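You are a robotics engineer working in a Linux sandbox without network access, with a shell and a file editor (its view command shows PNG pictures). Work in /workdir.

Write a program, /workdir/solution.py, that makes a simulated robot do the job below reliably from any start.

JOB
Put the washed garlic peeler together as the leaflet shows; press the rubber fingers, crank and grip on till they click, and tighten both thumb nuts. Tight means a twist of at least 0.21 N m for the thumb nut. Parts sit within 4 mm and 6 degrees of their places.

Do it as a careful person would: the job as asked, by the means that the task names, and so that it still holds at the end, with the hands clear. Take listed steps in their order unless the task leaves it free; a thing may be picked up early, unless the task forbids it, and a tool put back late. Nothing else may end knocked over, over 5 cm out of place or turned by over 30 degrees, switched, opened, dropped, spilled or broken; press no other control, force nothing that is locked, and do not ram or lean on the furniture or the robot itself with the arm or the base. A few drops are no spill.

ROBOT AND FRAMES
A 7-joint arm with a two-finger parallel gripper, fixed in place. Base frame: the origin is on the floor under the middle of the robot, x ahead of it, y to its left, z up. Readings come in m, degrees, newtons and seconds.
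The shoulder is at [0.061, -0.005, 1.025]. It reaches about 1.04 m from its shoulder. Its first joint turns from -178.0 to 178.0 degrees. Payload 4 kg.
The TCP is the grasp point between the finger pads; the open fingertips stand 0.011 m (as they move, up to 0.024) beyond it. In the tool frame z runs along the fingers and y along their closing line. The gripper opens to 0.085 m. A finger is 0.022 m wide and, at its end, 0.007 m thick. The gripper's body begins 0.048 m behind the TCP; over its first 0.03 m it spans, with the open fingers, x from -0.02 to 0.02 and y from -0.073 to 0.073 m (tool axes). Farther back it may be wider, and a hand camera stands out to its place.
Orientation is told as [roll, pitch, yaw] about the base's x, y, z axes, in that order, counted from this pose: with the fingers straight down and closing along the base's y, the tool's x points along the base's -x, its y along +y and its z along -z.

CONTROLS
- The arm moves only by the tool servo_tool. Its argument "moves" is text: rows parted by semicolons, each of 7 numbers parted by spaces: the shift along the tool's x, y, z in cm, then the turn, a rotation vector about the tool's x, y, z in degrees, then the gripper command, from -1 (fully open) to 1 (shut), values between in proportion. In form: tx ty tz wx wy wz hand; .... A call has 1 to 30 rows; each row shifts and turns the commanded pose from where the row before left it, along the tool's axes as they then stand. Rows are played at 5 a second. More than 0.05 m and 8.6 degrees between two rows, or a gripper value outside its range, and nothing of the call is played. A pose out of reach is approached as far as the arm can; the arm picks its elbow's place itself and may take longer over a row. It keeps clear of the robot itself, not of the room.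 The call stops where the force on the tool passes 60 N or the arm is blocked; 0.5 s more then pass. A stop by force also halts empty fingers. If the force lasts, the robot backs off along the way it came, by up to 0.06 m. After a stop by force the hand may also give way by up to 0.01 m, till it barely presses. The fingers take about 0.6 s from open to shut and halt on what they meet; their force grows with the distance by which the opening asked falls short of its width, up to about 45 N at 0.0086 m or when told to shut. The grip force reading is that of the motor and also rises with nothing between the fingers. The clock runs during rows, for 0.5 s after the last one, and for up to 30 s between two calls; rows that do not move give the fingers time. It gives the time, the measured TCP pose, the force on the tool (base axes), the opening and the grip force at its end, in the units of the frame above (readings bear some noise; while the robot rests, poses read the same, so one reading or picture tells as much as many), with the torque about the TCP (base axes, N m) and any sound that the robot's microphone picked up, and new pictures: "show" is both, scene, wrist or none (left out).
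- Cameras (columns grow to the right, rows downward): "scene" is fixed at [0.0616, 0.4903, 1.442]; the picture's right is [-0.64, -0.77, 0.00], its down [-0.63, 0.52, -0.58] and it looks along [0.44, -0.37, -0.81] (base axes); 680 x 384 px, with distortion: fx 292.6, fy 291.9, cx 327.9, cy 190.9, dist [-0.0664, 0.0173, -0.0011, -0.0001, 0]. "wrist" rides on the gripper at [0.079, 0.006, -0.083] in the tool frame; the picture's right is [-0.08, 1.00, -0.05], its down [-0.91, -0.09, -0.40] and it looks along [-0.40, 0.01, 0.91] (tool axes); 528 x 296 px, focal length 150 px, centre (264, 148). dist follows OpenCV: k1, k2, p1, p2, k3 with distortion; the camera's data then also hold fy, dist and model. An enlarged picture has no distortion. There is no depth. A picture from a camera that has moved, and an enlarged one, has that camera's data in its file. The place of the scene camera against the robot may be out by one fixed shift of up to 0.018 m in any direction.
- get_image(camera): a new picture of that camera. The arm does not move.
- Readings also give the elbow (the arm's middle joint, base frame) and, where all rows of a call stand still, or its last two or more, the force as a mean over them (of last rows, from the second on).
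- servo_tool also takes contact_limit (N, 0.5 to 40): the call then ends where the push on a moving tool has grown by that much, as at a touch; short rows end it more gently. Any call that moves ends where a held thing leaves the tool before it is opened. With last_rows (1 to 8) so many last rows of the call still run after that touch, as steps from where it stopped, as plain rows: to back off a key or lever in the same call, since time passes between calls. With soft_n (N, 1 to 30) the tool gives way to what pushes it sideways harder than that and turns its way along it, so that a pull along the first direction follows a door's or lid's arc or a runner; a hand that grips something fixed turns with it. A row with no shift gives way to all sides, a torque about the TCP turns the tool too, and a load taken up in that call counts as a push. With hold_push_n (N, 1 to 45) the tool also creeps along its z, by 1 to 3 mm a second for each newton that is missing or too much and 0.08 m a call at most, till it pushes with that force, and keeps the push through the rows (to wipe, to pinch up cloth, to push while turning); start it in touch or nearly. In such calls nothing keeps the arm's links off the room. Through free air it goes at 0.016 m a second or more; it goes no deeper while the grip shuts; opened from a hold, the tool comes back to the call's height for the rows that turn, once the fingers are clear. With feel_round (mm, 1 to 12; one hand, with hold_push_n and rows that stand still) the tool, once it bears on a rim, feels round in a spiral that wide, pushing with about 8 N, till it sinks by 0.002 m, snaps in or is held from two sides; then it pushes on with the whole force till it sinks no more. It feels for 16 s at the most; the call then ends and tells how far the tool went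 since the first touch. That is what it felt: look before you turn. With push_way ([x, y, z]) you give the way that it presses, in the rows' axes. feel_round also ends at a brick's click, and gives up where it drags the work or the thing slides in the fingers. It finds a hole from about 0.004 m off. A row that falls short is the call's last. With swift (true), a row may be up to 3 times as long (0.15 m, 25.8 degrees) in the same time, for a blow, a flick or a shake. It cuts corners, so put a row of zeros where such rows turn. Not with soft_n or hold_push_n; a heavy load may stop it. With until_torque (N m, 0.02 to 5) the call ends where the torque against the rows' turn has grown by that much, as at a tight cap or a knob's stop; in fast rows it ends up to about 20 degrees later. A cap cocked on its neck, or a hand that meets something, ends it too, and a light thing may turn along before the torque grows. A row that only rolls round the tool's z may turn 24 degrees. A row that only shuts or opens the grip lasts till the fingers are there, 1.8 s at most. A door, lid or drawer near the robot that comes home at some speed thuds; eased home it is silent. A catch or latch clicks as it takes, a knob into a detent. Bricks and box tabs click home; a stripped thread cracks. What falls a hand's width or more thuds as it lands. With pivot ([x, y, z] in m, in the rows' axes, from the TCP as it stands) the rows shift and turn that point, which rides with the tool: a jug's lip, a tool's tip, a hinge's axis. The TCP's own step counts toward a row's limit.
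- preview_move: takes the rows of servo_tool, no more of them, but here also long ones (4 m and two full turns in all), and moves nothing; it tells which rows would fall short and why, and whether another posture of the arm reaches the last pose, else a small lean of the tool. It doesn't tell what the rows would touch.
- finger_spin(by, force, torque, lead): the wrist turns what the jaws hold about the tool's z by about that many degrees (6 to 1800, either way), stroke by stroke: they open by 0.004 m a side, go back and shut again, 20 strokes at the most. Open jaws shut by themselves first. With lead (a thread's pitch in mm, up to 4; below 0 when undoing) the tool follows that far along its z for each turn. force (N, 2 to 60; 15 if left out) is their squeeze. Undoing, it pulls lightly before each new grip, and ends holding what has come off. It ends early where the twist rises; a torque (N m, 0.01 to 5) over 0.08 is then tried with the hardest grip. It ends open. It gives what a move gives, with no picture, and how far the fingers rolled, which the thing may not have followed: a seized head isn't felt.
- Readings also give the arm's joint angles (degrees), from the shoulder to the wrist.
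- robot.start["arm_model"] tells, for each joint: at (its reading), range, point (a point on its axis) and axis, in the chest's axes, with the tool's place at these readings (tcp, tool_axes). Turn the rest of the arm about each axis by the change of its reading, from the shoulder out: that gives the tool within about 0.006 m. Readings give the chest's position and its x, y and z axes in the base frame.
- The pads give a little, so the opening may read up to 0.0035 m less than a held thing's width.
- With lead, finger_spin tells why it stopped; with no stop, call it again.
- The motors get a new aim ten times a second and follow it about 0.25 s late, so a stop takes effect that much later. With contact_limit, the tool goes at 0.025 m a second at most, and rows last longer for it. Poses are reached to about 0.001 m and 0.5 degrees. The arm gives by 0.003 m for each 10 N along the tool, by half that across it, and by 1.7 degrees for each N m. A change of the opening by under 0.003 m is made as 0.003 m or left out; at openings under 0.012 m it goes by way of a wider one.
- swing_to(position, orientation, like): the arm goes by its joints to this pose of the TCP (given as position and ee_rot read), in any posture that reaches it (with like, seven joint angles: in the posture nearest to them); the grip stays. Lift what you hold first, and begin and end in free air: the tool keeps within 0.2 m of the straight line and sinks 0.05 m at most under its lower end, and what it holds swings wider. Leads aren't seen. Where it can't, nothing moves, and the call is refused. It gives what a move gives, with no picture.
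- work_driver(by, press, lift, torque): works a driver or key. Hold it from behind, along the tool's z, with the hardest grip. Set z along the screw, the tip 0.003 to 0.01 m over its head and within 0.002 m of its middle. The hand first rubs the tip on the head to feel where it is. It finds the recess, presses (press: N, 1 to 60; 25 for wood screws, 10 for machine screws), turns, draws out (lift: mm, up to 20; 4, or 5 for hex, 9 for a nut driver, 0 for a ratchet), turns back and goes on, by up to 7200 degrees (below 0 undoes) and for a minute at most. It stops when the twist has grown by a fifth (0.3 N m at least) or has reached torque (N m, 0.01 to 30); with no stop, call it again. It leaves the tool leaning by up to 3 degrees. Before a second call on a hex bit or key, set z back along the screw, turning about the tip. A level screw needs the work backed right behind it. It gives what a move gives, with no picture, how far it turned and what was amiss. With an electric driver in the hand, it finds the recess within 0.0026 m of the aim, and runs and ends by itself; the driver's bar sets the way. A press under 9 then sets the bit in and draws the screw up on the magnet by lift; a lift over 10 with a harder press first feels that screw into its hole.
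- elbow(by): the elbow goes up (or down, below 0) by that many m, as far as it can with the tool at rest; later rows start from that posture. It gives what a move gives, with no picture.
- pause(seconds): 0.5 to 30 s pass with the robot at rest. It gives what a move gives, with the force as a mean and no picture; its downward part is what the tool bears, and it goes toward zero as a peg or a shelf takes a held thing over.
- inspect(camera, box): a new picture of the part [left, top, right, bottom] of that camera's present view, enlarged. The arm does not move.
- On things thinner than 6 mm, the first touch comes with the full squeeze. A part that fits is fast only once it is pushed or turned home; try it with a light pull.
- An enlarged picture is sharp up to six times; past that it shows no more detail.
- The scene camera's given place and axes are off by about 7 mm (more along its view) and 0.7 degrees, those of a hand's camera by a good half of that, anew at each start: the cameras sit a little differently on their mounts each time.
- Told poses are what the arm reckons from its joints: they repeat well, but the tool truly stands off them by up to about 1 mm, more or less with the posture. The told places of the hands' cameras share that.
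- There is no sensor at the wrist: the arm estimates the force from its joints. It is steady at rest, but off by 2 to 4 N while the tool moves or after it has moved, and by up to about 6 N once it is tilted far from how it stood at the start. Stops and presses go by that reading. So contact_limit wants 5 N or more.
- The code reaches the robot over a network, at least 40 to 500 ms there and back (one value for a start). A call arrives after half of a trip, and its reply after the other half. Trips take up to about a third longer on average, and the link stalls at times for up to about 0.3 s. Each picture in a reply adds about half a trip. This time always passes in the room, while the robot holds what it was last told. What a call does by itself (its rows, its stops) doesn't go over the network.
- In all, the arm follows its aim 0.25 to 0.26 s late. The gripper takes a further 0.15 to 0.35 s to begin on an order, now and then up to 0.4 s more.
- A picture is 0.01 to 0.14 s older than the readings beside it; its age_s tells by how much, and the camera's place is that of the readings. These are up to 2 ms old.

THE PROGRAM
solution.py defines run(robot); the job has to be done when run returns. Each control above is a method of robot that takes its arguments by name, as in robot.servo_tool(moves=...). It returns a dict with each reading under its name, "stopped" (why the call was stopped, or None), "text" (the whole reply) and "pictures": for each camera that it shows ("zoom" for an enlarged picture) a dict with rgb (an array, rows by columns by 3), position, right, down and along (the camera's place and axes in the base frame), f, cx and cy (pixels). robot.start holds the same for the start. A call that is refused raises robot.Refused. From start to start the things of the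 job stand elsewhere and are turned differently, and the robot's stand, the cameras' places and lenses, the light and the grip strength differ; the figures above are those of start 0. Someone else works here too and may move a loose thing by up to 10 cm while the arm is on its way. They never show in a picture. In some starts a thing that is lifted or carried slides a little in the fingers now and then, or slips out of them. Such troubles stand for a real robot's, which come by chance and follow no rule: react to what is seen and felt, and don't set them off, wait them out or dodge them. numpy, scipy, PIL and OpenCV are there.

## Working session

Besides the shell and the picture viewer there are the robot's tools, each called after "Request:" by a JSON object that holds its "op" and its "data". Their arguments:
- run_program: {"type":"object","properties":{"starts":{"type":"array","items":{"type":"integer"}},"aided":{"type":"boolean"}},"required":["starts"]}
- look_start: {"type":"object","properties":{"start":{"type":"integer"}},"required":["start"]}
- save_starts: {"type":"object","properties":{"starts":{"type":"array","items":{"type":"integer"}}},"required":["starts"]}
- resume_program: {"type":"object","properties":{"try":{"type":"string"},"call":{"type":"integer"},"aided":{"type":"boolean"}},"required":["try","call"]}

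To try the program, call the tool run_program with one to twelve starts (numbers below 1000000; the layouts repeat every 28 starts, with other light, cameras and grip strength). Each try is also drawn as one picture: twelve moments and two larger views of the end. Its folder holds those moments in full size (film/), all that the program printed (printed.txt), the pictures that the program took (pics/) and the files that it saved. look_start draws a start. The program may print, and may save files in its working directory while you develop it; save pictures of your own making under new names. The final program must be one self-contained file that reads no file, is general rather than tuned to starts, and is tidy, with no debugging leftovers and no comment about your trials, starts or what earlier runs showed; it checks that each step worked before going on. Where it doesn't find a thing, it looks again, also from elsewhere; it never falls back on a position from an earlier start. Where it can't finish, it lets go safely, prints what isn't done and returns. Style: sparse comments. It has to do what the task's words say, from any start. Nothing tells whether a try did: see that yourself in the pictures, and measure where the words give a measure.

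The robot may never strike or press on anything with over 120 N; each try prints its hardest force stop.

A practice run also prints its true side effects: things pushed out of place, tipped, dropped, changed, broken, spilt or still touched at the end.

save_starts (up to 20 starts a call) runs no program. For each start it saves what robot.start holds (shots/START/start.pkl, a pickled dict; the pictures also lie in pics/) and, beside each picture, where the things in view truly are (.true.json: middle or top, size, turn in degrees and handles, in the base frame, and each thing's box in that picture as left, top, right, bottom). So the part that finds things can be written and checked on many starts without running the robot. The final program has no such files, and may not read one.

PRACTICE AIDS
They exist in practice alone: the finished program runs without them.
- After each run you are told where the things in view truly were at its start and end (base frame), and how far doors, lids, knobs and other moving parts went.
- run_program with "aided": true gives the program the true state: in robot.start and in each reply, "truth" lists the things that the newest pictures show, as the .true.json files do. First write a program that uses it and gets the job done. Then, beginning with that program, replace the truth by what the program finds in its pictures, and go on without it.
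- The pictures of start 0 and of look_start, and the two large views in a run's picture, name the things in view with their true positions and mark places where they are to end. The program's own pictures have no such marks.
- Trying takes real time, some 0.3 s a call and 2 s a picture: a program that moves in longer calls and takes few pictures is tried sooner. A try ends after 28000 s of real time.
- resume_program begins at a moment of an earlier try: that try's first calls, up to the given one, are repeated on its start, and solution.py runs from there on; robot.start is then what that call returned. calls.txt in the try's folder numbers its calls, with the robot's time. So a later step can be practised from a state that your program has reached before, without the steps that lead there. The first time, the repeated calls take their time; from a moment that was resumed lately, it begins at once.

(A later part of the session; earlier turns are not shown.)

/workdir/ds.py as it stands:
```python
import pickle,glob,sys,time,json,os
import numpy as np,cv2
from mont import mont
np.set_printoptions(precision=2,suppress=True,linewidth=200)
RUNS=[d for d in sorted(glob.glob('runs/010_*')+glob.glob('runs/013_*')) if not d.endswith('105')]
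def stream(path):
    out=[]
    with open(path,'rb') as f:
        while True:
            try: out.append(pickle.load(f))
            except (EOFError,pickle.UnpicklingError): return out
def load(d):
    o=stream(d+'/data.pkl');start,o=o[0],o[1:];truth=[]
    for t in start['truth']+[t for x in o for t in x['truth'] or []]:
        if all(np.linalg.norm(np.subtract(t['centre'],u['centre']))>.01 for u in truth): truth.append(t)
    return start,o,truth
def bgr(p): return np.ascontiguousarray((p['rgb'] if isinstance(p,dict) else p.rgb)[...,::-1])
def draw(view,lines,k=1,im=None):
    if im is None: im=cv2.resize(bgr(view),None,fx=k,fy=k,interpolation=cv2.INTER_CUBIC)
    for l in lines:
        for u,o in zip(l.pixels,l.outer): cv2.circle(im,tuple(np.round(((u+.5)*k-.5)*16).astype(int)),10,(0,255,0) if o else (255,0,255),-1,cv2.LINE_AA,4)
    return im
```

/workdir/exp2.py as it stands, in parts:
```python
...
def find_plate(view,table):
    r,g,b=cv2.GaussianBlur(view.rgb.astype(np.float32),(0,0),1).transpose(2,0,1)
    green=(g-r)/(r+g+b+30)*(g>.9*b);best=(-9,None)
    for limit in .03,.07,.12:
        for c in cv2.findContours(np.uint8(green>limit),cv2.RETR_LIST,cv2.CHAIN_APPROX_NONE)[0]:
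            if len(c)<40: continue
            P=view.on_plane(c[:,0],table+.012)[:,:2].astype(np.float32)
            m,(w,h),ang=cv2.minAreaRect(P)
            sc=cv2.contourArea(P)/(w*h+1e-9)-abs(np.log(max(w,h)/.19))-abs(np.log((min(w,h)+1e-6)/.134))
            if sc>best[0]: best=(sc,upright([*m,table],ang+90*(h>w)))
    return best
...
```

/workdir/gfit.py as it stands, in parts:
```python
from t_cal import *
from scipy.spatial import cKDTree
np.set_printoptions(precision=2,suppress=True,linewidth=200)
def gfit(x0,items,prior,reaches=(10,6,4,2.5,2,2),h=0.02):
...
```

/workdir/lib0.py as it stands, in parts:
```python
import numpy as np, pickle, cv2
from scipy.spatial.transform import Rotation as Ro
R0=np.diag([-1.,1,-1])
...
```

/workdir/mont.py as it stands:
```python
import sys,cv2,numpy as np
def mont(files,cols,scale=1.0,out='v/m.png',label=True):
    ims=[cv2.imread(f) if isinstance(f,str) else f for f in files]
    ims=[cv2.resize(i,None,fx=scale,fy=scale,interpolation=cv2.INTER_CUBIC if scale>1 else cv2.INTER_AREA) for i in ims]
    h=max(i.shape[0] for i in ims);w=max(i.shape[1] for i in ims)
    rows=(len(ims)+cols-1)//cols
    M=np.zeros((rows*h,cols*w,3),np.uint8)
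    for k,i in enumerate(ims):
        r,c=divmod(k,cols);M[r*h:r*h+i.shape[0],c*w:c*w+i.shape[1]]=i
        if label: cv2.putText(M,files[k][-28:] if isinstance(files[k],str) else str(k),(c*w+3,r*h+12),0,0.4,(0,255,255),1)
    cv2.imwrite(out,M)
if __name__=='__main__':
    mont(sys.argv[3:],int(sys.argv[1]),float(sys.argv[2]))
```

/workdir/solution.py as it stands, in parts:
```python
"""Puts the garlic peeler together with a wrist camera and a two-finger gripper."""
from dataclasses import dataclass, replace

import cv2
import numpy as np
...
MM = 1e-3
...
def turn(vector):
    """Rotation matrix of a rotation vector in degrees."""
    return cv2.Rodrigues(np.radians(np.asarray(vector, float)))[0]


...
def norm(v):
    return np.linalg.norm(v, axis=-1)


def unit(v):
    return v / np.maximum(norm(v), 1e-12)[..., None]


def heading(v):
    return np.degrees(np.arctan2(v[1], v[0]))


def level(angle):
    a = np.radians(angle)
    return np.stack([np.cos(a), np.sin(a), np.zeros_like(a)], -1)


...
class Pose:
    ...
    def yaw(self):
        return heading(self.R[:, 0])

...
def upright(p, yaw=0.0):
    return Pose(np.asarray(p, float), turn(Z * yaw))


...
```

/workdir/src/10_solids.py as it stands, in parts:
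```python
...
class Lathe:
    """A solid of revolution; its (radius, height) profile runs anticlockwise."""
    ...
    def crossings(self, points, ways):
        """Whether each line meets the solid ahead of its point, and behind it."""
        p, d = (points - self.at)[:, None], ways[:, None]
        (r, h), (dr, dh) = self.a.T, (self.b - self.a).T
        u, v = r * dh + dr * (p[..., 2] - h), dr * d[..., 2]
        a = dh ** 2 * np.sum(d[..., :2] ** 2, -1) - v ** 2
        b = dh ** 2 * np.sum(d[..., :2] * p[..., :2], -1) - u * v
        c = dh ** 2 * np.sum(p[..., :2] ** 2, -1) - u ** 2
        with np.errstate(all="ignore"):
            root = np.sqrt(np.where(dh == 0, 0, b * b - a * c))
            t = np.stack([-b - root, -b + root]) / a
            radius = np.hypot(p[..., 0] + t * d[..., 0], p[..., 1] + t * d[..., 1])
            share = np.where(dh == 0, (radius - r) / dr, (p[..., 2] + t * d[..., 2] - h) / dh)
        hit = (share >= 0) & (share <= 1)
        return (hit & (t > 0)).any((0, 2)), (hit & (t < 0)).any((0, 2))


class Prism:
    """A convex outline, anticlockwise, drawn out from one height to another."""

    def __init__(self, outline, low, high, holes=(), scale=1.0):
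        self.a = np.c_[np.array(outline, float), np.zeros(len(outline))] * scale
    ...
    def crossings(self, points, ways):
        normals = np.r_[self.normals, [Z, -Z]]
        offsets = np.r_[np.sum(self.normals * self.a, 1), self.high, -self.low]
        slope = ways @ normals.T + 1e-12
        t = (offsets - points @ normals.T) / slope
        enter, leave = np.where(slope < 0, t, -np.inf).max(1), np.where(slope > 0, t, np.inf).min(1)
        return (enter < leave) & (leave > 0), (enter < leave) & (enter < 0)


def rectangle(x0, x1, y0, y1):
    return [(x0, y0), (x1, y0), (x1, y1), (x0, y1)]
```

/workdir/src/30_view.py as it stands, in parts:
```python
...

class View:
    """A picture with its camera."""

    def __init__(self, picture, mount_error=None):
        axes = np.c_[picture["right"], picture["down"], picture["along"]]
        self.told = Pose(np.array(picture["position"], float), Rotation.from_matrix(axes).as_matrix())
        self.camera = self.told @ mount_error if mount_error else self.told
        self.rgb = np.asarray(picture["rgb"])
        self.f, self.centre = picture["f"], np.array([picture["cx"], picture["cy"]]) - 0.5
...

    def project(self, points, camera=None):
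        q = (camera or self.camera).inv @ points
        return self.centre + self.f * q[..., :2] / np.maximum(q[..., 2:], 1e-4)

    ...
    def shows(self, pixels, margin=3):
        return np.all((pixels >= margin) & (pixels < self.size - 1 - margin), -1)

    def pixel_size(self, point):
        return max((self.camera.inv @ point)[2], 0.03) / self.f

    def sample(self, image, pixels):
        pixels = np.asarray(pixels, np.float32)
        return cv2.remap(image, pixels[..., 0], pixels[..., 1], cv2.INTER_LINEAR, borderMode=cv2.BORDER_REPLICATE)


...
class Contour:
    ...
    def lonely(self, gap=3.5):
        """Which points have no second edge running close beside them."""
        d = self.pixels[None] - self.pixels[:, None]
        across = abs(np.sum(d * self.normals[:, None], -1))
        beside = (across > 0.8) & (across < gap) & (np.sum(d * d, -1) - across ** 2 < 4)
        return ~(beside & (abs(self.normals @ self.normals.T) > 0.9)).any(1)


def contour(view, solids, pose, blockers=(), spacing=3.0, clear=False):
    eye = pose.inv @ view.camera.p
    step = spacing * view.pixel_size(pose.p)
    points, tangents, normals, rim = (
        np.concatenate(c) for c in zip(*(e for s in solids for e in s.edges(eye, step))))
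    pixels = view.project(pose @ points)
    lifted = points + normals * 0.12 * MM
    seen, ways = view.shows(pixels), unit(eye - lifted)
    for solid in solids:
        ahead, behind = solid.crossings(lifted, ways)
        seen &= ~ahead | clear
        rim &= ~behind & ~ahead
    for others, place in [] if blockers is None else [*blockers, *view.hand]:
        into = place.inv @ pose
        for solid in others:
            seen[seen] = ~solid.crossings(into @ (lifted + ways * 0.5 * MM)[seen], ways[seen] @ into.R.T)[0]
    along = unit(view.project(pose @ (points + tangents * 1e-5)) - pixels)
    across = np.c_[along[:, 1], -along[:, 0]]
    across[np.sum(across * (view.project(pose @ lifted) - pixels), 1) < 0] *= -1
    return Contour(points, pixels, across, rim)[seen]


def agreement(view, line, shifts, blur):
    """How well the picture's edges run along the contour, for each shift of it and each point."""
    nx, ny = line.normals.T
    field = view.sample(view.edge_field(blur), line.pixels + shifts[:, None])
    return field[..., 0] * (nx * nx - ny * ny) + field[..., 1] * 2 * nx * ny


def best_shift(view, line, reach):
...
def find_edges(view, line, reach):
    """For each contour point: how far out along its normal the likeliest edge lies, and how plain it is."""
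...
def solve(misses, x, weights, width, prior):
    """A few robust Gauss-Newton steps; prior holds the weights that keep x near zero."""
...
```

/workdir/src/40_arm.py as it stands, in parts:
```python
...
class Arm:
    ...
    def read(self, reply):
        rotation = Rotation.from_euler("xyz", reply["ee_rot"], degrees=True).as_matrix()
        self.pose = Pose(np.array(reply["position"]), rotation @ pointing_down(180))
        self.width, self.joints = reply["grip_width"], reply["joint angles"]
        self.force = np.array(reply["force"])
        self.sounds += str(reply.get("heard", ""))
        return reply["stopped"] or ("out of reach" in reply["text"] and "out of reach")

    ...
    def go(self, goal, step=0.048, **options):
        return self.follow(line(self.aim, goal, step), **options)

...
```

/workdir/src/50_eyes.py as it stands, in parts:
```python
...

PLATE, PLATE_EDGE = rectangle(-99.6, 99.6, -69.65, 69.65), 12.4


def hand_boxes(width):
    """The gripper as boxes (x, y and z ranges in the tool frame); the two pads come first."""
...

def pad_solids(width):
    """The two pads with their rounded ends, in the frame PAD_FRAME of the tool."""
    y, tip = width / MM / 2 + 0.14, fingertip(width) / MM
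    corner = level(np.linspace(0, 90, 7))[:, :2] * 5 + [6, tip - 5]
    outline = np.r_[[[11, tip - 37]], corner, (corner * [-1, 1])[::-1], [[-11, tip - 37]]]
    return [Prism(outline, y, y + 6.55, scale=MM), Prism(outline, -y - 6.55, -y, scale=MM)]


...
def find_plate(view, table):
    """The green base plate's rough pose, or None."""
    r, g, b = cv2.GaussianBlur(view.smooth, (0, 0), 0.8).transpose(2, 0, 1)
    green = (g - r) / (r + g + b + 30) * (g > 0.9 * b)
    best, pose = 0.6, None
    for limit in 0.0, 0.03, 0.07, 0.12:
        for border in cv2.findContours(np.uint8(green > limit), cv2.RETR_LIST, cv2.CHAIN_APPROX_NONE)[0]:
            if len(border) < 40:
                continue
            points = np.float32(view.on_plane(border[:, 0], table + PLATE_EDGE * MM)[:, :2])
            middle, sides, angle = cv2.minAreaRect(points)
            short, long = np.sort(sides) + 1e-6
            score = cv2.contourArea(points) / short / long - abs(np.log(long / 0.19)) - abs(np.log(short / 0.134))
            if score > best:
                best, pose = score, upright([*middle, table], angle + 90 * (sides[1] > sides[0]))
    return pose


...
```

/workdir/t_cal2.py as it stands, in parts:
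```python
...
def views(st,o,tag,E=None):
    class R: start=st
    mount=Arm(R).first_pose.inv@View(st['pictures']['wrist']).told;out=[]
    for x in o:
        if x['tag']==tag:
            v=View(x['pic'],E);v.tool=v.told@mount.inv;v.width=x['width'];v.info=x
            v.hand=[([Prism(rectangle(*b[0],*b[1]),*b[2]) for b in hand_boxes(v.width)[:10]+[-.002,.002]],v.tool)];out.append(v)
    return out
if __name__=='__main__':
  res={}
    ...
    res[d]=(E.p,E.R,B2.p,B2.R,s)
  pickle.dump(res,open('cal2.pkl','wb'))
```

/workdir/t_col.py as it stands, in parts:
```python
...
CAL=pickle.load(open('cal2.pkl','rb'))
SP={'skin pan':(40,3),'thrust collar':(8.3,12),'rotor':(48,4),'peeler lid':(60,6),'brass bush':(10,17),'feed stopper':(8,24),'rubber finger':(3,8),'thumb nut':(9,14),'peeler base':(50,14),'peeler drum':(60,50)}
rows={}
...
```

View /workdir/v/m.png

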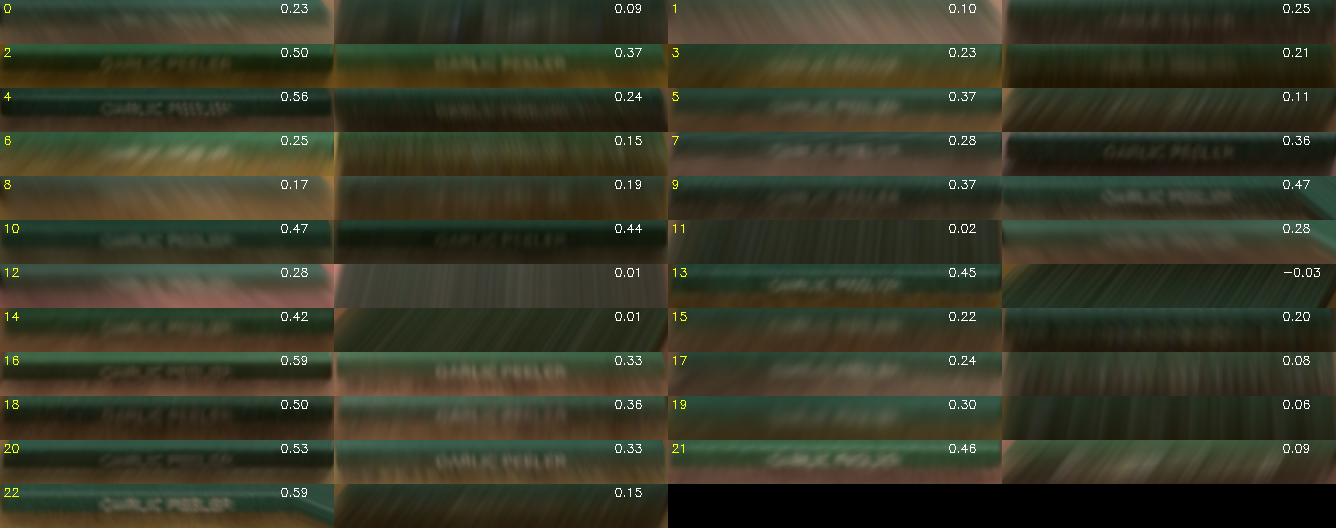

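```bash
cd /workdir
python - <<'EOF'
s=open('src/10_solids.py').read()
s=s.replace('''        return (hit & (t > 0)).any((0, 2)), (hit & (t < 0)).any((0, 2))
''','''        return (hit & (t > 0)).any((0, 2)), (hit & (t < 0)).any((0, 2))

    def surface(self, step):
        rings = [ring for a, b in zip(self.a, self.b) for ring in spread(a, b, step)]
        return self.at + np.concatenate(
            [level(np.linspace(0, 360, 4 * int(1.6 * r / step) + 4, endpoint=False)) * r + Z * h for r, h in rings])
''')
s=s.replace('''        return (enter < leave) & (leave > 0), (enter < leave) & (enter < 0)
''','''        return (enter < leave) & (leave > 0), (enter < leave) & (enter < 0)

    def surface(self, step):
        outline = np.concatenate([spread(a, b, step) for a, b in zip(self.a, np.roll(self.a, -1, 0))])
        face = grid(outline.min(0), outline.max(0), step).reshape(-1, 3)
        face = np.r_[outline, face[np.all(face @ self.normals.T < np.sum(self.normals * self.a, 1), 1)]]
        return np.concatenate([face + Z * self.high, *(outline + z for z in spread(Z * self.low, Z * self.high, step))])
''')
s=s.replace('''def rectangle(x0, x1, y0, y1):
    return [(x0, y0), (x1, y0), (x1, y1), (x0, y1)]
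''','''def rectangle(x0, x1, y0, y1):
    return [(x0, y0), (x1, y0), (x1, y1), (x0, y1)]


def spread(a, b, step):
    return np.linspace(a, b, int(norm(b - a) / step) + 1, endpoint=False)


def grid(low, high, step, z=0.0):
    x, y = np.meshgrid(np.arange(low[0], high[0], step), np.arange(low[1], high[1], step))
    return np.dstack([x, y, np.full_like(x, z)])

''')
open('src/10_solids.py','w').write(s)
EOF
cat > src/20_parts.py <<'EOF'
# ---------------------------------------------------------------- the parts

# Colours are logarithms: brightness, red over green, blue over yellow; then how far each may stray.
WOOD = (4.55, 0.26, -0.56), (0.6, 0.07, 0.2)
GREEN = (4.3, -0.4, -0.03), (0.5, 0.2, 0.25)
STEEL = (4.8, 0.06, -0.11), (0.8, 0.08, 0.15)
CREAM = (5.1, 0.07, -0.15), (0.4, 0.08, 0.15)
YELLOW = (4.65, 0.25, -1.2), (0.45, 0.12, 0.35)
BRASS = (4.25, 0.28, -1.05), (0.55, 0.13, 0.35)
RED = (4.2, 1.1, -0.7), (0.5, 0.35, 0.5)
BLUE = (4.25, -0.6, 0.77), (0.55, 0.35, 0.4)
BLACK = (3.8, 0.07, -0.1), (0.4, 0.1, 0.18)
BROWN = (4.0, 0.48, -0.5), (0.35, 0.14, 0.22)

# Measures in mm of a full-size peeler.
PLATE, PLATE_EDGE = rectangle(-99.6, 99.6, -69.65, 69.65), 12.4
RODS = [(84, 0), (-84, 0)]
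PEGS = [tuple(level(a)[:2] * 38) for a in range(0, 360, 60)]
TUBE, CRANK_PIN = (0, -40), (58, 0)


@dataclass(eq=False)
class Kind:
    """A sort of part. The jaws span `width` at `handle`, which is also as low as the pads may go."""
    name: str
    colour: tuple
    solids: list
    handle: np.ndarray = None
    width: float = 0
    count: int = 1
    period: int = 0
    tips: tuple = (0,)
    clear: bool = False

    def __post_init__(self):
        self.points = np.concatenate([s.surface(4 * MM) for s in self.solids])
        low, high = self.points.min(0), self.points.max(0)
        self.middle, self.height = (low + high) / 2, high[2]
        self.radius = norm((self.points - self.middle)[:, :2]).max()

    def resting(self, place, yaw=0, tip=0):
        """Its pose with its middle over a place on a level surface, tipped by that angle towards yaw."""
        R = turn(Z * yaw) @ turn(Y * tip)
        return Pose(place - np.r_[(R @ self.middle)[:2], (self.points @ R[2]).min()], R)


def make_kinds(scale):
    def lathe(*profile, at=(0, 0)):
        return Lathe(profile, at, scale)

    def pin(r, low, high, taper, at=(0, 0)):
        return lathe((0, low), (r, low), (r, high - 1.8), (r - taper, high), (0, high), at=at)

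    def at(height, place=(0, 0)):
        return np.array([*place, height]) * scale

    circle = level(np.arange(0, 360, 7.5))[:, :2]
    ears = cv2.convexHull(np.float32(np.r_[circle * 66, circle * 14 + RODS[0], circle * 14 + RODS[1]]))[:, 0]
    ribs = [(8 - 1.1 * (k % 2), 11.4 + 1.815 * k) for k in range(9)]
    small = (0, 90, 180)
    kinds = [
        Kind("base", GREEN, [Prism(PLATE, 0, PLATE_EDGE, scale=scale), pin(4, 14, 62, 1.25),
                             *(pin(4, 14, 115.3, 1, rod) for rod in RODS)], period=180),
        Kind("pan", STEEL, [lathe((4.55, 0), (66.5, 0), (66.5, 22), (64.3, 22), (64.3, 3), (9, 3), (9, 12), (4.55, 12))],
             at(4.7), 18 * scale),
        Kind("collar", YELLOW, [lathe((4.55, 0), (11, 0), (11, 12), (5.5, 12), (4.55, 11))],
             at(2.2), 22 * scale, tips=(0, 90)),
        Kind("rotor", CREAM, [lathe((0, 0), (56, 0), (56, 4), (11, 4), (11, 40), (8.5, 43), (6, 43), (6, 95.7),
                                    (3.8, 95.7), (3.8, 104.8), (2.6, 106.7), (0, 106.7)),
                              *(pin(3.5, 4, 13, 0.7, peg) for peg in PEGS)], at(55), 12 * scale, period=60),
        Kind("finger", BLUE, [lathe((0, 10), (3.5, 10), (3.5, 1), (4.8, 0), (8, 0), *ribs, (5, 30), (0, 30))],
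             at(9), 16 * scale, count=6, tips=(90, 0)),
        Kind("drum", STEEL, [lathe((59, 0), (62.2, 0), (62.2, 75), (59, 75))], at(61, (0, 60.6)), 3.2 * scale, clear=True),
        Kind("lid", CREAM, [Prism(ears, 0, 6, [(0, 0, 9.3), *((*rod, 4.65) for rod in RODS)], scale),
                            lathe((13.8, 6), (17.75, 6), (17.75, 24), (13.8, 24), at=TUBE)],
             at(8, TUBE), 35.5 * scale, period=360),
        Kind("bush", BRASS, [lathe((6.6, 0), (8.5, 0), (8.5, 6), (13, 6), (13, 17), (6.6, 17))],
             at(8), 26 * scale, tips=small),
        Kind("stopper", RED, [lathe((0, 0), (12.5, 0), (13.5, 1.5), (13.5, 11.7), (17, 11.7), (17, 22), (15, 24), (0, 24))],
             at(13.5), 34 * scale, tips=small),
        Kind("nut", BLACK, [lathe((4.25, 0), (8, 0), (8, 3), (13.65, 3), (13.65, 14), (4.25, 14))],
             at(4), 27.8 * scale, count=2, tips=small),
        Kind("crank", STEEL, [lathe((0, 0), (11, 0), (11, 18.2), (9, 20), (0, 20)),
                              Prism(rectangle(0, 58, -6.8, 6.8), 0, 5.7, scale=scale),
                              lathe((0, 0), (11, 0), (11, 6.4), (0, 6.4), at=CRANK_PIN), pin(3.75, 6.4, 17.2, 1, CRANK_PIN)],
             at(3), 22 * scale, period=360),
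        Kind("grip", BROWN, [lathe((0, 0), (9, 0), (9, 11.5), (13, 18.3), (13, 30), (8, 35), (0, 35))],
             at(14), 26 * scale, tips=(90, 0, 180)),
    ]
    return {kind.name: kind for kind in kinds}


@dataclass(eq=False)
class Thing:
    kind: Kind
    pose: Pose
    score: float = 0

    @property
    def middle(self):
        return self.pose @ self.kind.middle

    @property
    def points(self):
        return self.pose @ self.kind.points


EOF
python - <<'EOF'
s=open('/workdir/src/50_eyes.py').read()
s=s.replace('''PLATE, PLATE_EDGE = rectangle(-99.6, 99.6, -69.65, 69.65), 12.4


''','')
open('/workdir/src/50_eyes.py','w').write(s)
s=open('/workdir/src/30_view.py').read()
old=s[s.index("class View:"):s.index("    def project(")]
new='''def tones_of(rgb):
    return cv2.transform(rgb, np.array([[1 / 3, 1 / 3, 1 / 3, 15], [1.5, -1.5, 0, 0], [-0.6, -0.6, 1.2, 0]]))


def hues_of(rgb):
    return np.log(rgb + 8) @ np.float32([[1 / 3, 1, -0.5], [1 / 3, -1, -0.5], [1 / 3, 0, 1]])


def edge_field(tones, floor):
    """Per pixel, the edge's direction as a doubled angle; its length nears 1 on a plain edge."""
    dy, dx = np.gradient(tones, axis=(0, 1)) / tones[..., :1]
    xx, yy, xy = (np.einsum("ijk,ijk->ij", a, b) for a, b in [(dx, dx), (dy, dy), (dx, dy)])
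    floor = max(4 * np.median((xx + yy)[::4, ::4]), floor ** 2)
    return np.dstack([xx - yy, 2 * xy]) / (xx + yy + np.float32(floor))[..., None]


class View:
    """A picture with its camera."""

    def __init__(self, picture, mount_error=None):
        axes = np.c_[picture["right"], picture["down"], picture["along"]]
        self.told = Pose(np.array(picture["position"], float), Rotation.from_matrix(axes).as_matrix())
        self.camera = self.told @ mount_error if mount_error else self.told
        self.rgb = cv2.GaussianBlur(np.float32(picture["rgb"]), (0, 0), 0.7)
        self.tones = tones_of(self.rgb)
        self.f, self.centre = picture["f"], np.array([picture["cx"], picture["cy"]]) - 0.5
        self.size = np.array(self.rgb.shape[1::-1])
        self.tool, self.width, self.hand, self.fields = None, None, [], {}

    def edge_field(self, blur):
        if blur not in self.fields:
            self.fields[blur] = edge_field(cv2.GaussianBlur(self.tones, (0, 0), blur), 0.02 / blur)
        return self.fields[blur]

'''
s=s.replace(old,new)
open('/workdir/src/30_view.py','w').write(s)
s=open('/workdir/src/50_eyes.py').read()
s=s.replace('view.smooth','view.rgb')
open('/workdir/src/50_eyes.py','w').write(s)
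s=open('/workdir/ds.py').read()
s=s.replace("np.ascontiguousarray((p['rgb'] if isinstance(p,dict) else p.rgb)[...,::-1])","np.ascontiguousarray(np.uint8(p['rgb'] if isinstance(p,dict) else p.rgb)[...,::-1])")
open('/workdir/ds.py','w').write(s)
EOF
```

```text
(no output)
```

```bash
cd /workdir && wc -l src/* && grep -n "def surface\|def spread\|def grid\|def tones_of\|^PLATE" src/* && python -c "
from t_cal2 import *
K=make_kinds(MM)
for k in K.values(): print(k.name,len(k.points),k.middle/MM,round(k.radius/MM,1))
"
```

```text
   90 src/00_head.py
  117 src/10_solids.py
  107 src/20_parts.py
  147 src/30_view.py
  155 src/40_arm.py
   84 src/50_eyes.py
  700 total
src/10_solids.py:53:    def surface(self, step):
src/10_solids.py:97:    def surface(self, step):
src/10_solids.py:108:def spread(a, b, step):
src/10_solids.py:112:def grid(low, high, step, z=0.0):
src/20_parts.py:16:PLATE, PLATE_EDGE = rectangle(-99.6, 99.6, -69.65, 69.65), 12.4
src/30_view.py:3:def tones_of(rgb):
base 3344 [ 0.    0.   57.65] 121.5
pan 3168 [ 0.  0. 11.] 66.5
collar 176 [0. 0. 6.] 11.0
rotor 2380 [ 0.    0.   53.35] 56.0
finger 272 [ 0.  0. 15.] 8.0
drum 3920 [ 0.   0.  37.5] 62.2
lid 1840 [ 0.  0. 12.] 98.0
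bush 252 [0.  0.  8.5] 13.0
stopper 372 [ 0.  0. 12.] 17.0
nut 220 [0. 0. 7.] 13.7
crank 528 [29.  0. 10.] 40.0
grip 296 [ 0.   0.  17.5] 13.0
```

```bash
cd /workdir && python - <<'EOF'
s=open('src/30_view.py').read()
old=s[s.index("    for others, place in [] if blockers is None"):s.index("    along = unit(view.project(pose @ (points + tangents")]
s=s.replace(old,'''    if blockers is not None:
        seen[seen] = view.sees(pose @ (lifted + ways * 0.5 * MM)[seen], blockers)
''')
s=s.replace('''    def pixel_size(self, point):''','''    def sees(self, points, things=()):
        """Which points are in the picture, and hidden neither by the hand nor by one of the things."""
        seen, ways = self.shows(self.project(points)), unit(self.camera.p - points)
        for thing in [*things, *self.hand]:
            near = norm(np.cross(thing.middle - points, ways)) < np.hypot(thing.kind.radius, thing.kind.height / 2)
            for solid in thing.kind.solids if near.any() and not thing.kind.clear else ():
                near &= seen
                seen[near] = ~solid.crossings(thing.pose.inv @ points[near], ways[near] @ thing.pose.R)[0]
        return seen

    def pixel_size(self, point):''')
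s+='''def fit(views, thing, play, slide=0.0, blockers=(), frame=None):
    """The thing, moved till its edges lie on those in the pictures.

    play: by how many mm and degrees it is likely to be off, along and about the frame's axes."""
    frame = frame or upright(thing.middle)
    within = frame.inv @ thing.pose

    def pose_at(x):
        return frame @ Pose(x[:3] * MM, turn(x[3:])) @ within

    def misses(x):
        pose = pose_at(x)
        return np.concatenate([np.sum(line.normals * (view.project(pose @ line.points) - found), 1)
                               for view, line, found, _ in seen])

    x = np.zeros(6)
    for stage, reach in enumerate([6, 4, 3, 2, 2] if slide else [3, 2]):
        seen = []
        for view in views:
            size = view.pixel_size(thing.middle)
            line = contour(view, thing.kind.solids, pose_at(x), blockers, clear=thing.kind.clear)
            if len(line) < 8:
                continue
            if stage == 0 and slide > 2 * size:
                line.pixels += best_shift(view, line, int(slide / size))[0]
            line = line[line.outer | line.lonely()]
            if len(line) >= 8:
                offset, weight = find_edges(view, line, np.clip(4 * MM / size, 2, reach))
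                weight *= np.where(line.outer, 1, 0.5) * min(1, 150 / len(line))
                seen.append((view, line, line.pixels + line.normals * offset[:, None], weight))
        if seen:
            x = solve(misses, x, np.concatenate([s[-1] for s in seen]), reach / 2, 1 / (np.square(play) + 1e-6))
    return replace(thing, pose=pose_at(x))


'''
s=s.replace('''        d = self.pixels[None] - self.pixels[:, None]
        across = abs(np.sum(d * self.normals[:, None], -1))
        beside = (across > 0.8) & (across < gap) & (np.sum(d * d, -1) - across ** 2 < 4)
        return ~(beside & (abs(self.normals @ self.normals.T) > 0.9)).any(1)
''','''        pairs = cKDTree(self.pixels).query_pairs(gap + 0.5, output_type="ndarray")
        (a, b), (m, n) = self.pixels[pairs.T], self.normals[pairs.T]
        across = abs(np.sum((a - b) * m, 1))
        beside = (across > 0.8) & (norm(a - b) ** 2 - across ** 2 < 4) & (abs(np.sum(m * n, 1)) > 0.9)
        return ~np.isin(np.arange(len(self)), pairs[beside])
''')
open('src/30_view.py','w').write(s)
s=open('src/00_head.py').read()
s=s.replace("from scipy.spatial.transform","from scipy.spatial import cKDTree\nfrom scipy.spatial.transform").replace("from dataclasses import dataclass, replace\n","from dataclasses import dataclass, replace\nfrom functools import cache\n")
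open('src/00_head.py','w').write(s)
s=open('src/50_eyes.py').read()
s=s.replace('''def pad_solids(width):''','''@cache
def jaws_kind(millimetres):
    boxes = hand_boxes(millimetres * MM)[:10] + [-1.2 * MM, 1.2 * MM]
    return Kind("jaws", BLACK, [Prism(rectangle(*x, *y), *z) for x, y, z in boxes])


def pad_solids(width):''')
open('src/50_eyes.py','w').write(s)
s=open('t_cal2.py').read()
s=s.replace("v.hand=[([Prism(rectangle(*b[0],*b[1]),*b[2]) for b in hand_boxes(v.width)[:10]+[-.002,.002]],v.tool)]","v.hand=[Thing(jaws_kind(round(v.width/MM)),v.tool)]")
open('t_cal2.py','w').write(s)
EOF
cat > src/55_find.py <<'EOF'
# ---------------------------------------------------------------- finding things

CELL = 2 * MM


def correlate(image, kernel):
    return cv2.filter2D(image, -1, np.float32(kernel), borderType=cv2.BORDER_CONSTANT)


@cache
def stencils(kind, tip):
    """How the resting part looks from above: its outline's height and, by yaw, its edges and its fill."""
    points = kind.resting(np.zeros(3), 0, tip) @ np.concatenate([s.surface(0.7 * MM) for s in kind.solids])
    half = 2 * int(norm(points[:, :2]).max() / CELL) + 14
    tops = np.zeros((2 * half + 1,) * 2, np.float32)
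    np.maximum.at(tops, tuple(np.round(points[:, 1::-1] / MM).astype(int).T + half), points[:, 2] + 1e-6)
    shape = ndimage.binary_closing(tops > 0)
    result = []
    for yaw in range(0, 360 if tip else kind.period or 1, 20 if tip else 6 if kind.period == 360 else 10):
        turned = cv2.warpAffine(np.float32(shape), cv2.getRotationMatrix2D((half, half), -yaw, 1), shape.shape)
        fill = cv2.GaussianBlur(turned, (0, 0), 1.2)[::2, ::2]
        dy, dx = np.gradient(fill)
        edge = np.hypot(dx, dy) + 1e-9
        around = ndimage.binary_dilation(fill > 0.5, iterations=5) & (fill < 0.02)
        result.append((yaw, (dx * dx - dy * dy) / edge / edge.sum(), 2 * dx * dy / edge / edge.sum(),
                       fill / fill.sum() - around / around.sum()))
    return np.median(tops[shape ^ ndimage.binary_erosion(shape)]), result


class Finder:
    """Finds and judges parts by their edges, and by their colour in the light that falls on the table."""

    def __init__(self, views, base):
        ring = base.p + level(np.arange(0, 360, 3.0)) * np.array([0.13, 0.15, 0.17])[:, None, None]
        rgb = [view.sample(view.rgb, view.project(ring))[view.shows(view.project(ring))] for view in views]
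        self.cast = np.median(hues_of(np.concatenate(rgb)), 0) - WOOD[0]

    def likeness(self, hues, colour):
        mean, stray = np.float32(colour)
        mean += self.cast * (1 if colour is WOOD else np.array([0.5, 0.7, 0.25]))
        off = (hues - mean) / stray
        return 1 / (1 + (np.einsum("...k,...k", off, off) / 5) ** 2)

    def rate(self, views, thing, blockers=(), on_table=False):
        """From 0 to 1, how plainly the pictures show the thing where it is said to be; None if they can't."""
        points = thing.points[::1 + len(thing.kind.points) // 150]
        scores, weights = [], []
        for view in views:
            seen = view.sees(points, blockers)
            line = contour(view, thing.kind.solids, thing.pose, blockers) if seen.any() else []
            if len(line) < 8:
                continue
            size = view.pixel_size(thing.middle)
            edges = agreement(view, line, np.zeros((1, 2)), 0.5 if size > 0.9 * MM else 1.0 if size > 0.35 * MM else 1.6)
            score = max(0, np.average(edges[0], weights=0.4 + line.outer))
            inside = hues_of(view.sample(view.rgb, view.project(points[seen])[None]))
            score *= min(1, 0.3 + 0.3 * thing.kind.clear + self.likeness(inside, thing.kind.colour).mean())
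            if on_table and line.outer.any():
                outside = view.sample(view.rgb, (line.pixels + line.normals * 9 * MM / size)[None, line.outer])
                score *= min(1, 0.4 + 1.5 * self.likeness(hues_of(outside), WOOD).mean())
            scores.append(score)
            weights.append(seen.mean() ** 2 / size)
        return np.average(scores, weights=weights) if scores else None

    def candidates(self, views, kinds, low, high, z, blockers=(), every_way=False, on_table=True):
        """The likeliest places of such parts on a level surface, best first."""
        cells = grid(low, high, CELL, z)
        masks = [np.kron(view.sees(cells[::4, ::4].reshape(-1, 3) + Z * 0.01, blockers).reshape(cells[::4, ::4].shape[:2]),
                         np.ones((4, 4), np.float32))[:len(cells), :cells.shape[1]] for view in views]
        found = []
        for kind, tip in [(k, t) for k in kinds for t in k.tips[:None if every_way else 1]]:
            height, shapes = stencils(kind, tip)
            layers, weight = np.zeros((*cells.shape[:2], 4), np.float32), np.full(cells.shape[:2], 0.5, np.float32)
            for view, mask in zip(views, masks):
                rgb, shown = view.from_above(cells[0, 0] + Z * height, CELL, mask.shape)
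                hues = hues_of(rgb)
                layers += (mask * shown)[..., None] * np.dstack([
                    edge_field(tones_of(rgb), 0.035), self.likeness(hues, kind.colour), self.likeness(hues, WOOD)])
                weight += mask * shown
            *layers, wood = (layers / weight[..., None]).transpose(2, 0, 1)
            best, yaws = np.full_like(wood, -1), np.zeros_like(wood)
            for yaw, *kernels in shapes:
                score = sum(correlate(layer, kernel) for layer, kernel in zip(layers, kernels))
                yaws[score > best] = yaw
                best = np.maximum(best, score)
            if on_table:
                best *= np.minimum(1, 4 * cv2.blur(wood, (len(shapes[0][1]) + 10,) * 2))
            for _ in range(kind.count + 2):
                peak = np.unravel_index(best.argmax(), best.shape)
                thing = Thing(kind, kind.resting(cells[peak], float(yaws[peak]), tip))
                cv2.circle(best, tuple(map(int, peak[::-1])), int(kind.radius / CELL) // 2 + 6, -1, -1)
                found.append(self.settle(views, thing, blockers, on_table=on_table))
        return sorted(found, key=lambda thing: -thing.score)

    def settle(self, views, thing, blockers=(), slide=0.0, on_table=True):
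        """Fits a resting thing to the pictures; one that lies on its side is tried both ways round."""
        views = [view for view in views if view.shows(view.project(thing.middle), -20)]
        lying = 45 < thing.pose.tilt < 135
        frame = upright(thing.middle, heading(thing.pose.axis))
        play = [10, 10, 0.3, 0, 0.5 * lying, 15 * bool(lying or thing.kind.period)]
        tries = []
        for yaw in [0, 180][:1 + lying]:
            start = replace(thing, pose=frame @ upright([0, 0, 0], yaw) @ frame.inv @ thing.pose)
            tries.append(fit(views, start, play, slide, blockers, frame))
            tries[-1].score = self.rate(views, tries[-1], blockers, on_table) or 0
        return max(tries, key=lambda thing: thing.score)


def overlap(a, b):
    return norm((a.middle - b.middle)[:2]) < 0.7 * max(a.kind.radius, b.kind.radius, 20 * MM)


EOF
python - <<'EOF'
s=open('/workdir/src/30_view.py').read()
s=s.replace('''    def sample(self, image, pixels):''','''    def from_above(self, corner, cell, shape):
        """The picture laid flat on a level grid, and where it covers that grid."""
        lens = np.array([[self.f, 0, self.centre[0]], [0, self.f, self.centre[1]], Z])
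        warp = lens @ self.camera.R.T @ np.c_[X * cell, Y * cell, corner - self.camera.p]
        flags = cv2.INTER_LINEAR | cv2.WARP_INVERSE_MAP
        inner = np.pad(np.ones(self.size[::-1] - 4, np.float32), 2)
        return (cv2.warpPerspective(self.rgb, warp, shape[::-1], flags=flags, borderMode=cv2.BORDER_REPLICATE),
                cv2.warpPerspective(inner, warp, shape[::-1], flags=flags))

    def sample(self, image, pixels):''')
open('/workdir/src/30_view.py','w').write(s)
EOF
cat > t_find.py <<'EOF'
from t_cal2 import *
cv2.setNumThreads(1)
CAL=pickle.load(open('cal2.pkl','rb'))
NAME={'skin pan':'pan','thrust collar':'collar','rotor':'rotor','peeler lid':'lid','brass bush':'bush','feed stopper':'stopper','rubber finger':'finger','thumb nut':'nut','peeler base':'base','peeler drum':'drum','crank grip':'grip','crank':'crank'}
def setup(d,tags=('survey',)):
    st,o,T=load(d);Ep,ER,bp,bR,s=CAL[d];V=[v for t in tags for v in views(st,o,t,Pose(Ep,ER))];B=Pose(bp,bR)
    return st,o,T,V,B,make_kinds(s),Finder(V,B),Pose(Ep,ER)
if __name__=='__main__':
  out={}
  for d in [RUNS[int(k)] for k in sys.argv[1:]] or RUNS:
    st,o,T,V,B,K,F,E=setup(d);t0=time.time()
    az=heading(B.p-[.06,0,0]);P=np.array([.06,0,0])+level(az+np.arange(-60,70,10.))*np.array([.18,.96])[:,None,None];P=P.reshape(-1,3)
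    C=F.candidates(V,[k for k in K.values() if k.name!='base'],P.min(0),P.max(0),B.p[2],[Thing(K['base'],B)])
    keep=[];rej=[]
    for c in C:
        if sum(k.kind is c.kind for k in keep)<c.kind.count and not any(overlap(c,k) for k in keep): keep.append(c)
        else: rej.append(c)
    s=''
    for n in K:
        for c in keep:
            if c.kind.name==n:
                tt=[t for t in T if NAME[t['name']]==n];e=min([norm(c.middle[:2]-t['centre'][:2])/MM for t in tt]) if tt else 0
                s+=' %s %.2f'%(n[:2],c.score)+('(!%.0f)'%e if e>3 else '')
        r=[c.score for c in rej if c.kind.name==n]
        if r: s+='/%.2f'%max(r)
    print(d[-3:],'%.0fs'%(time.time()-t0),s.replace('0.','.'),flush=True)
    out[d]=[(c.kind.name,c.pose.p,c.pose.R,c.score) for c in keep]
    mont([draw(v,[contour(v,c.kind.solids,c.pose) for c in keep],1.5) for v in V],2)
  if not sys.argv[1:]: pickle.dump(out,open('found.pkl','wb'))
EOF
OMP_NUM_THREADS=1 python -m cProfile -s tottime t_find.py 0 | head -24
```

```text
100 12s  pa .81/.34 co .80/.52 ro .58/.20 fi .44 fi .43 fi .42 fi .39 fi .33 fi .29/.18 dr .83/.15 li .85/.39 bu .72/.59 st .93/.42 nu .89 nu .84/.26 cr .47/.27 gr .82/.14
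         3493097 function calls (3474841 primitive calls) in 12.437 seconds

   Ordered by: internal time

   ncalls  tottime  percall  cumtime  percall filename:lineno(function)
      504    6.365    0.013    6.365    0.013 {filter2D}
      778    0.541    0.001    0.541    0.001 {built-in method numpy._core._multiarray_umath.c_einsum}
      562    0.449    0.001    0.661    0.001 <string>:38(likeness)
    19620    0.432    0.000    1.438    0.000 <string>:13(edges)
      132    0.387    0.003    0.387    0.003 {warpPerspective}
       72    0.283    0.004    0.817    0.011 <string>:11(edge_field)
        1    0.249    0.249   11.578   11.578 <string>:65(candidates)
    96514    0.231    0.000    0.231    0.000 {method 'reduce' of 'numpy.ufunc' objects}
     1712    0.196    0.000    0.262    0.000 <string>:37(crossings)
      240    0.159    0.001    0.164    0.001 _function_base_impl.py:994(gradient)
      154    0.135    0.001    0.136    0.001 _shape_base_impl.py:676(dstack)
    46418    0.133    0.000    0.238    0.000 _linalg.py:2623(norm)
     9960    0.113    0.000    0.382    0.000 numeric.py:1556(cross)
     5018    0.100    0.000    0.300    0.000 <string>:89(crossings)
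    11451    0.096    0.000    0.145    0.000 _index_tricks_impl.py:344(__getitem__)
    59998    0.094    0.000    0.148    0.000 numeric.py:1420(normalize_axis_tuple)
    26854    0.091    0.000    0.099    0.000 <string>:64(__matmul__)
    21049    0.085    0.000    0.242    0.000 <string>:40(level)
```

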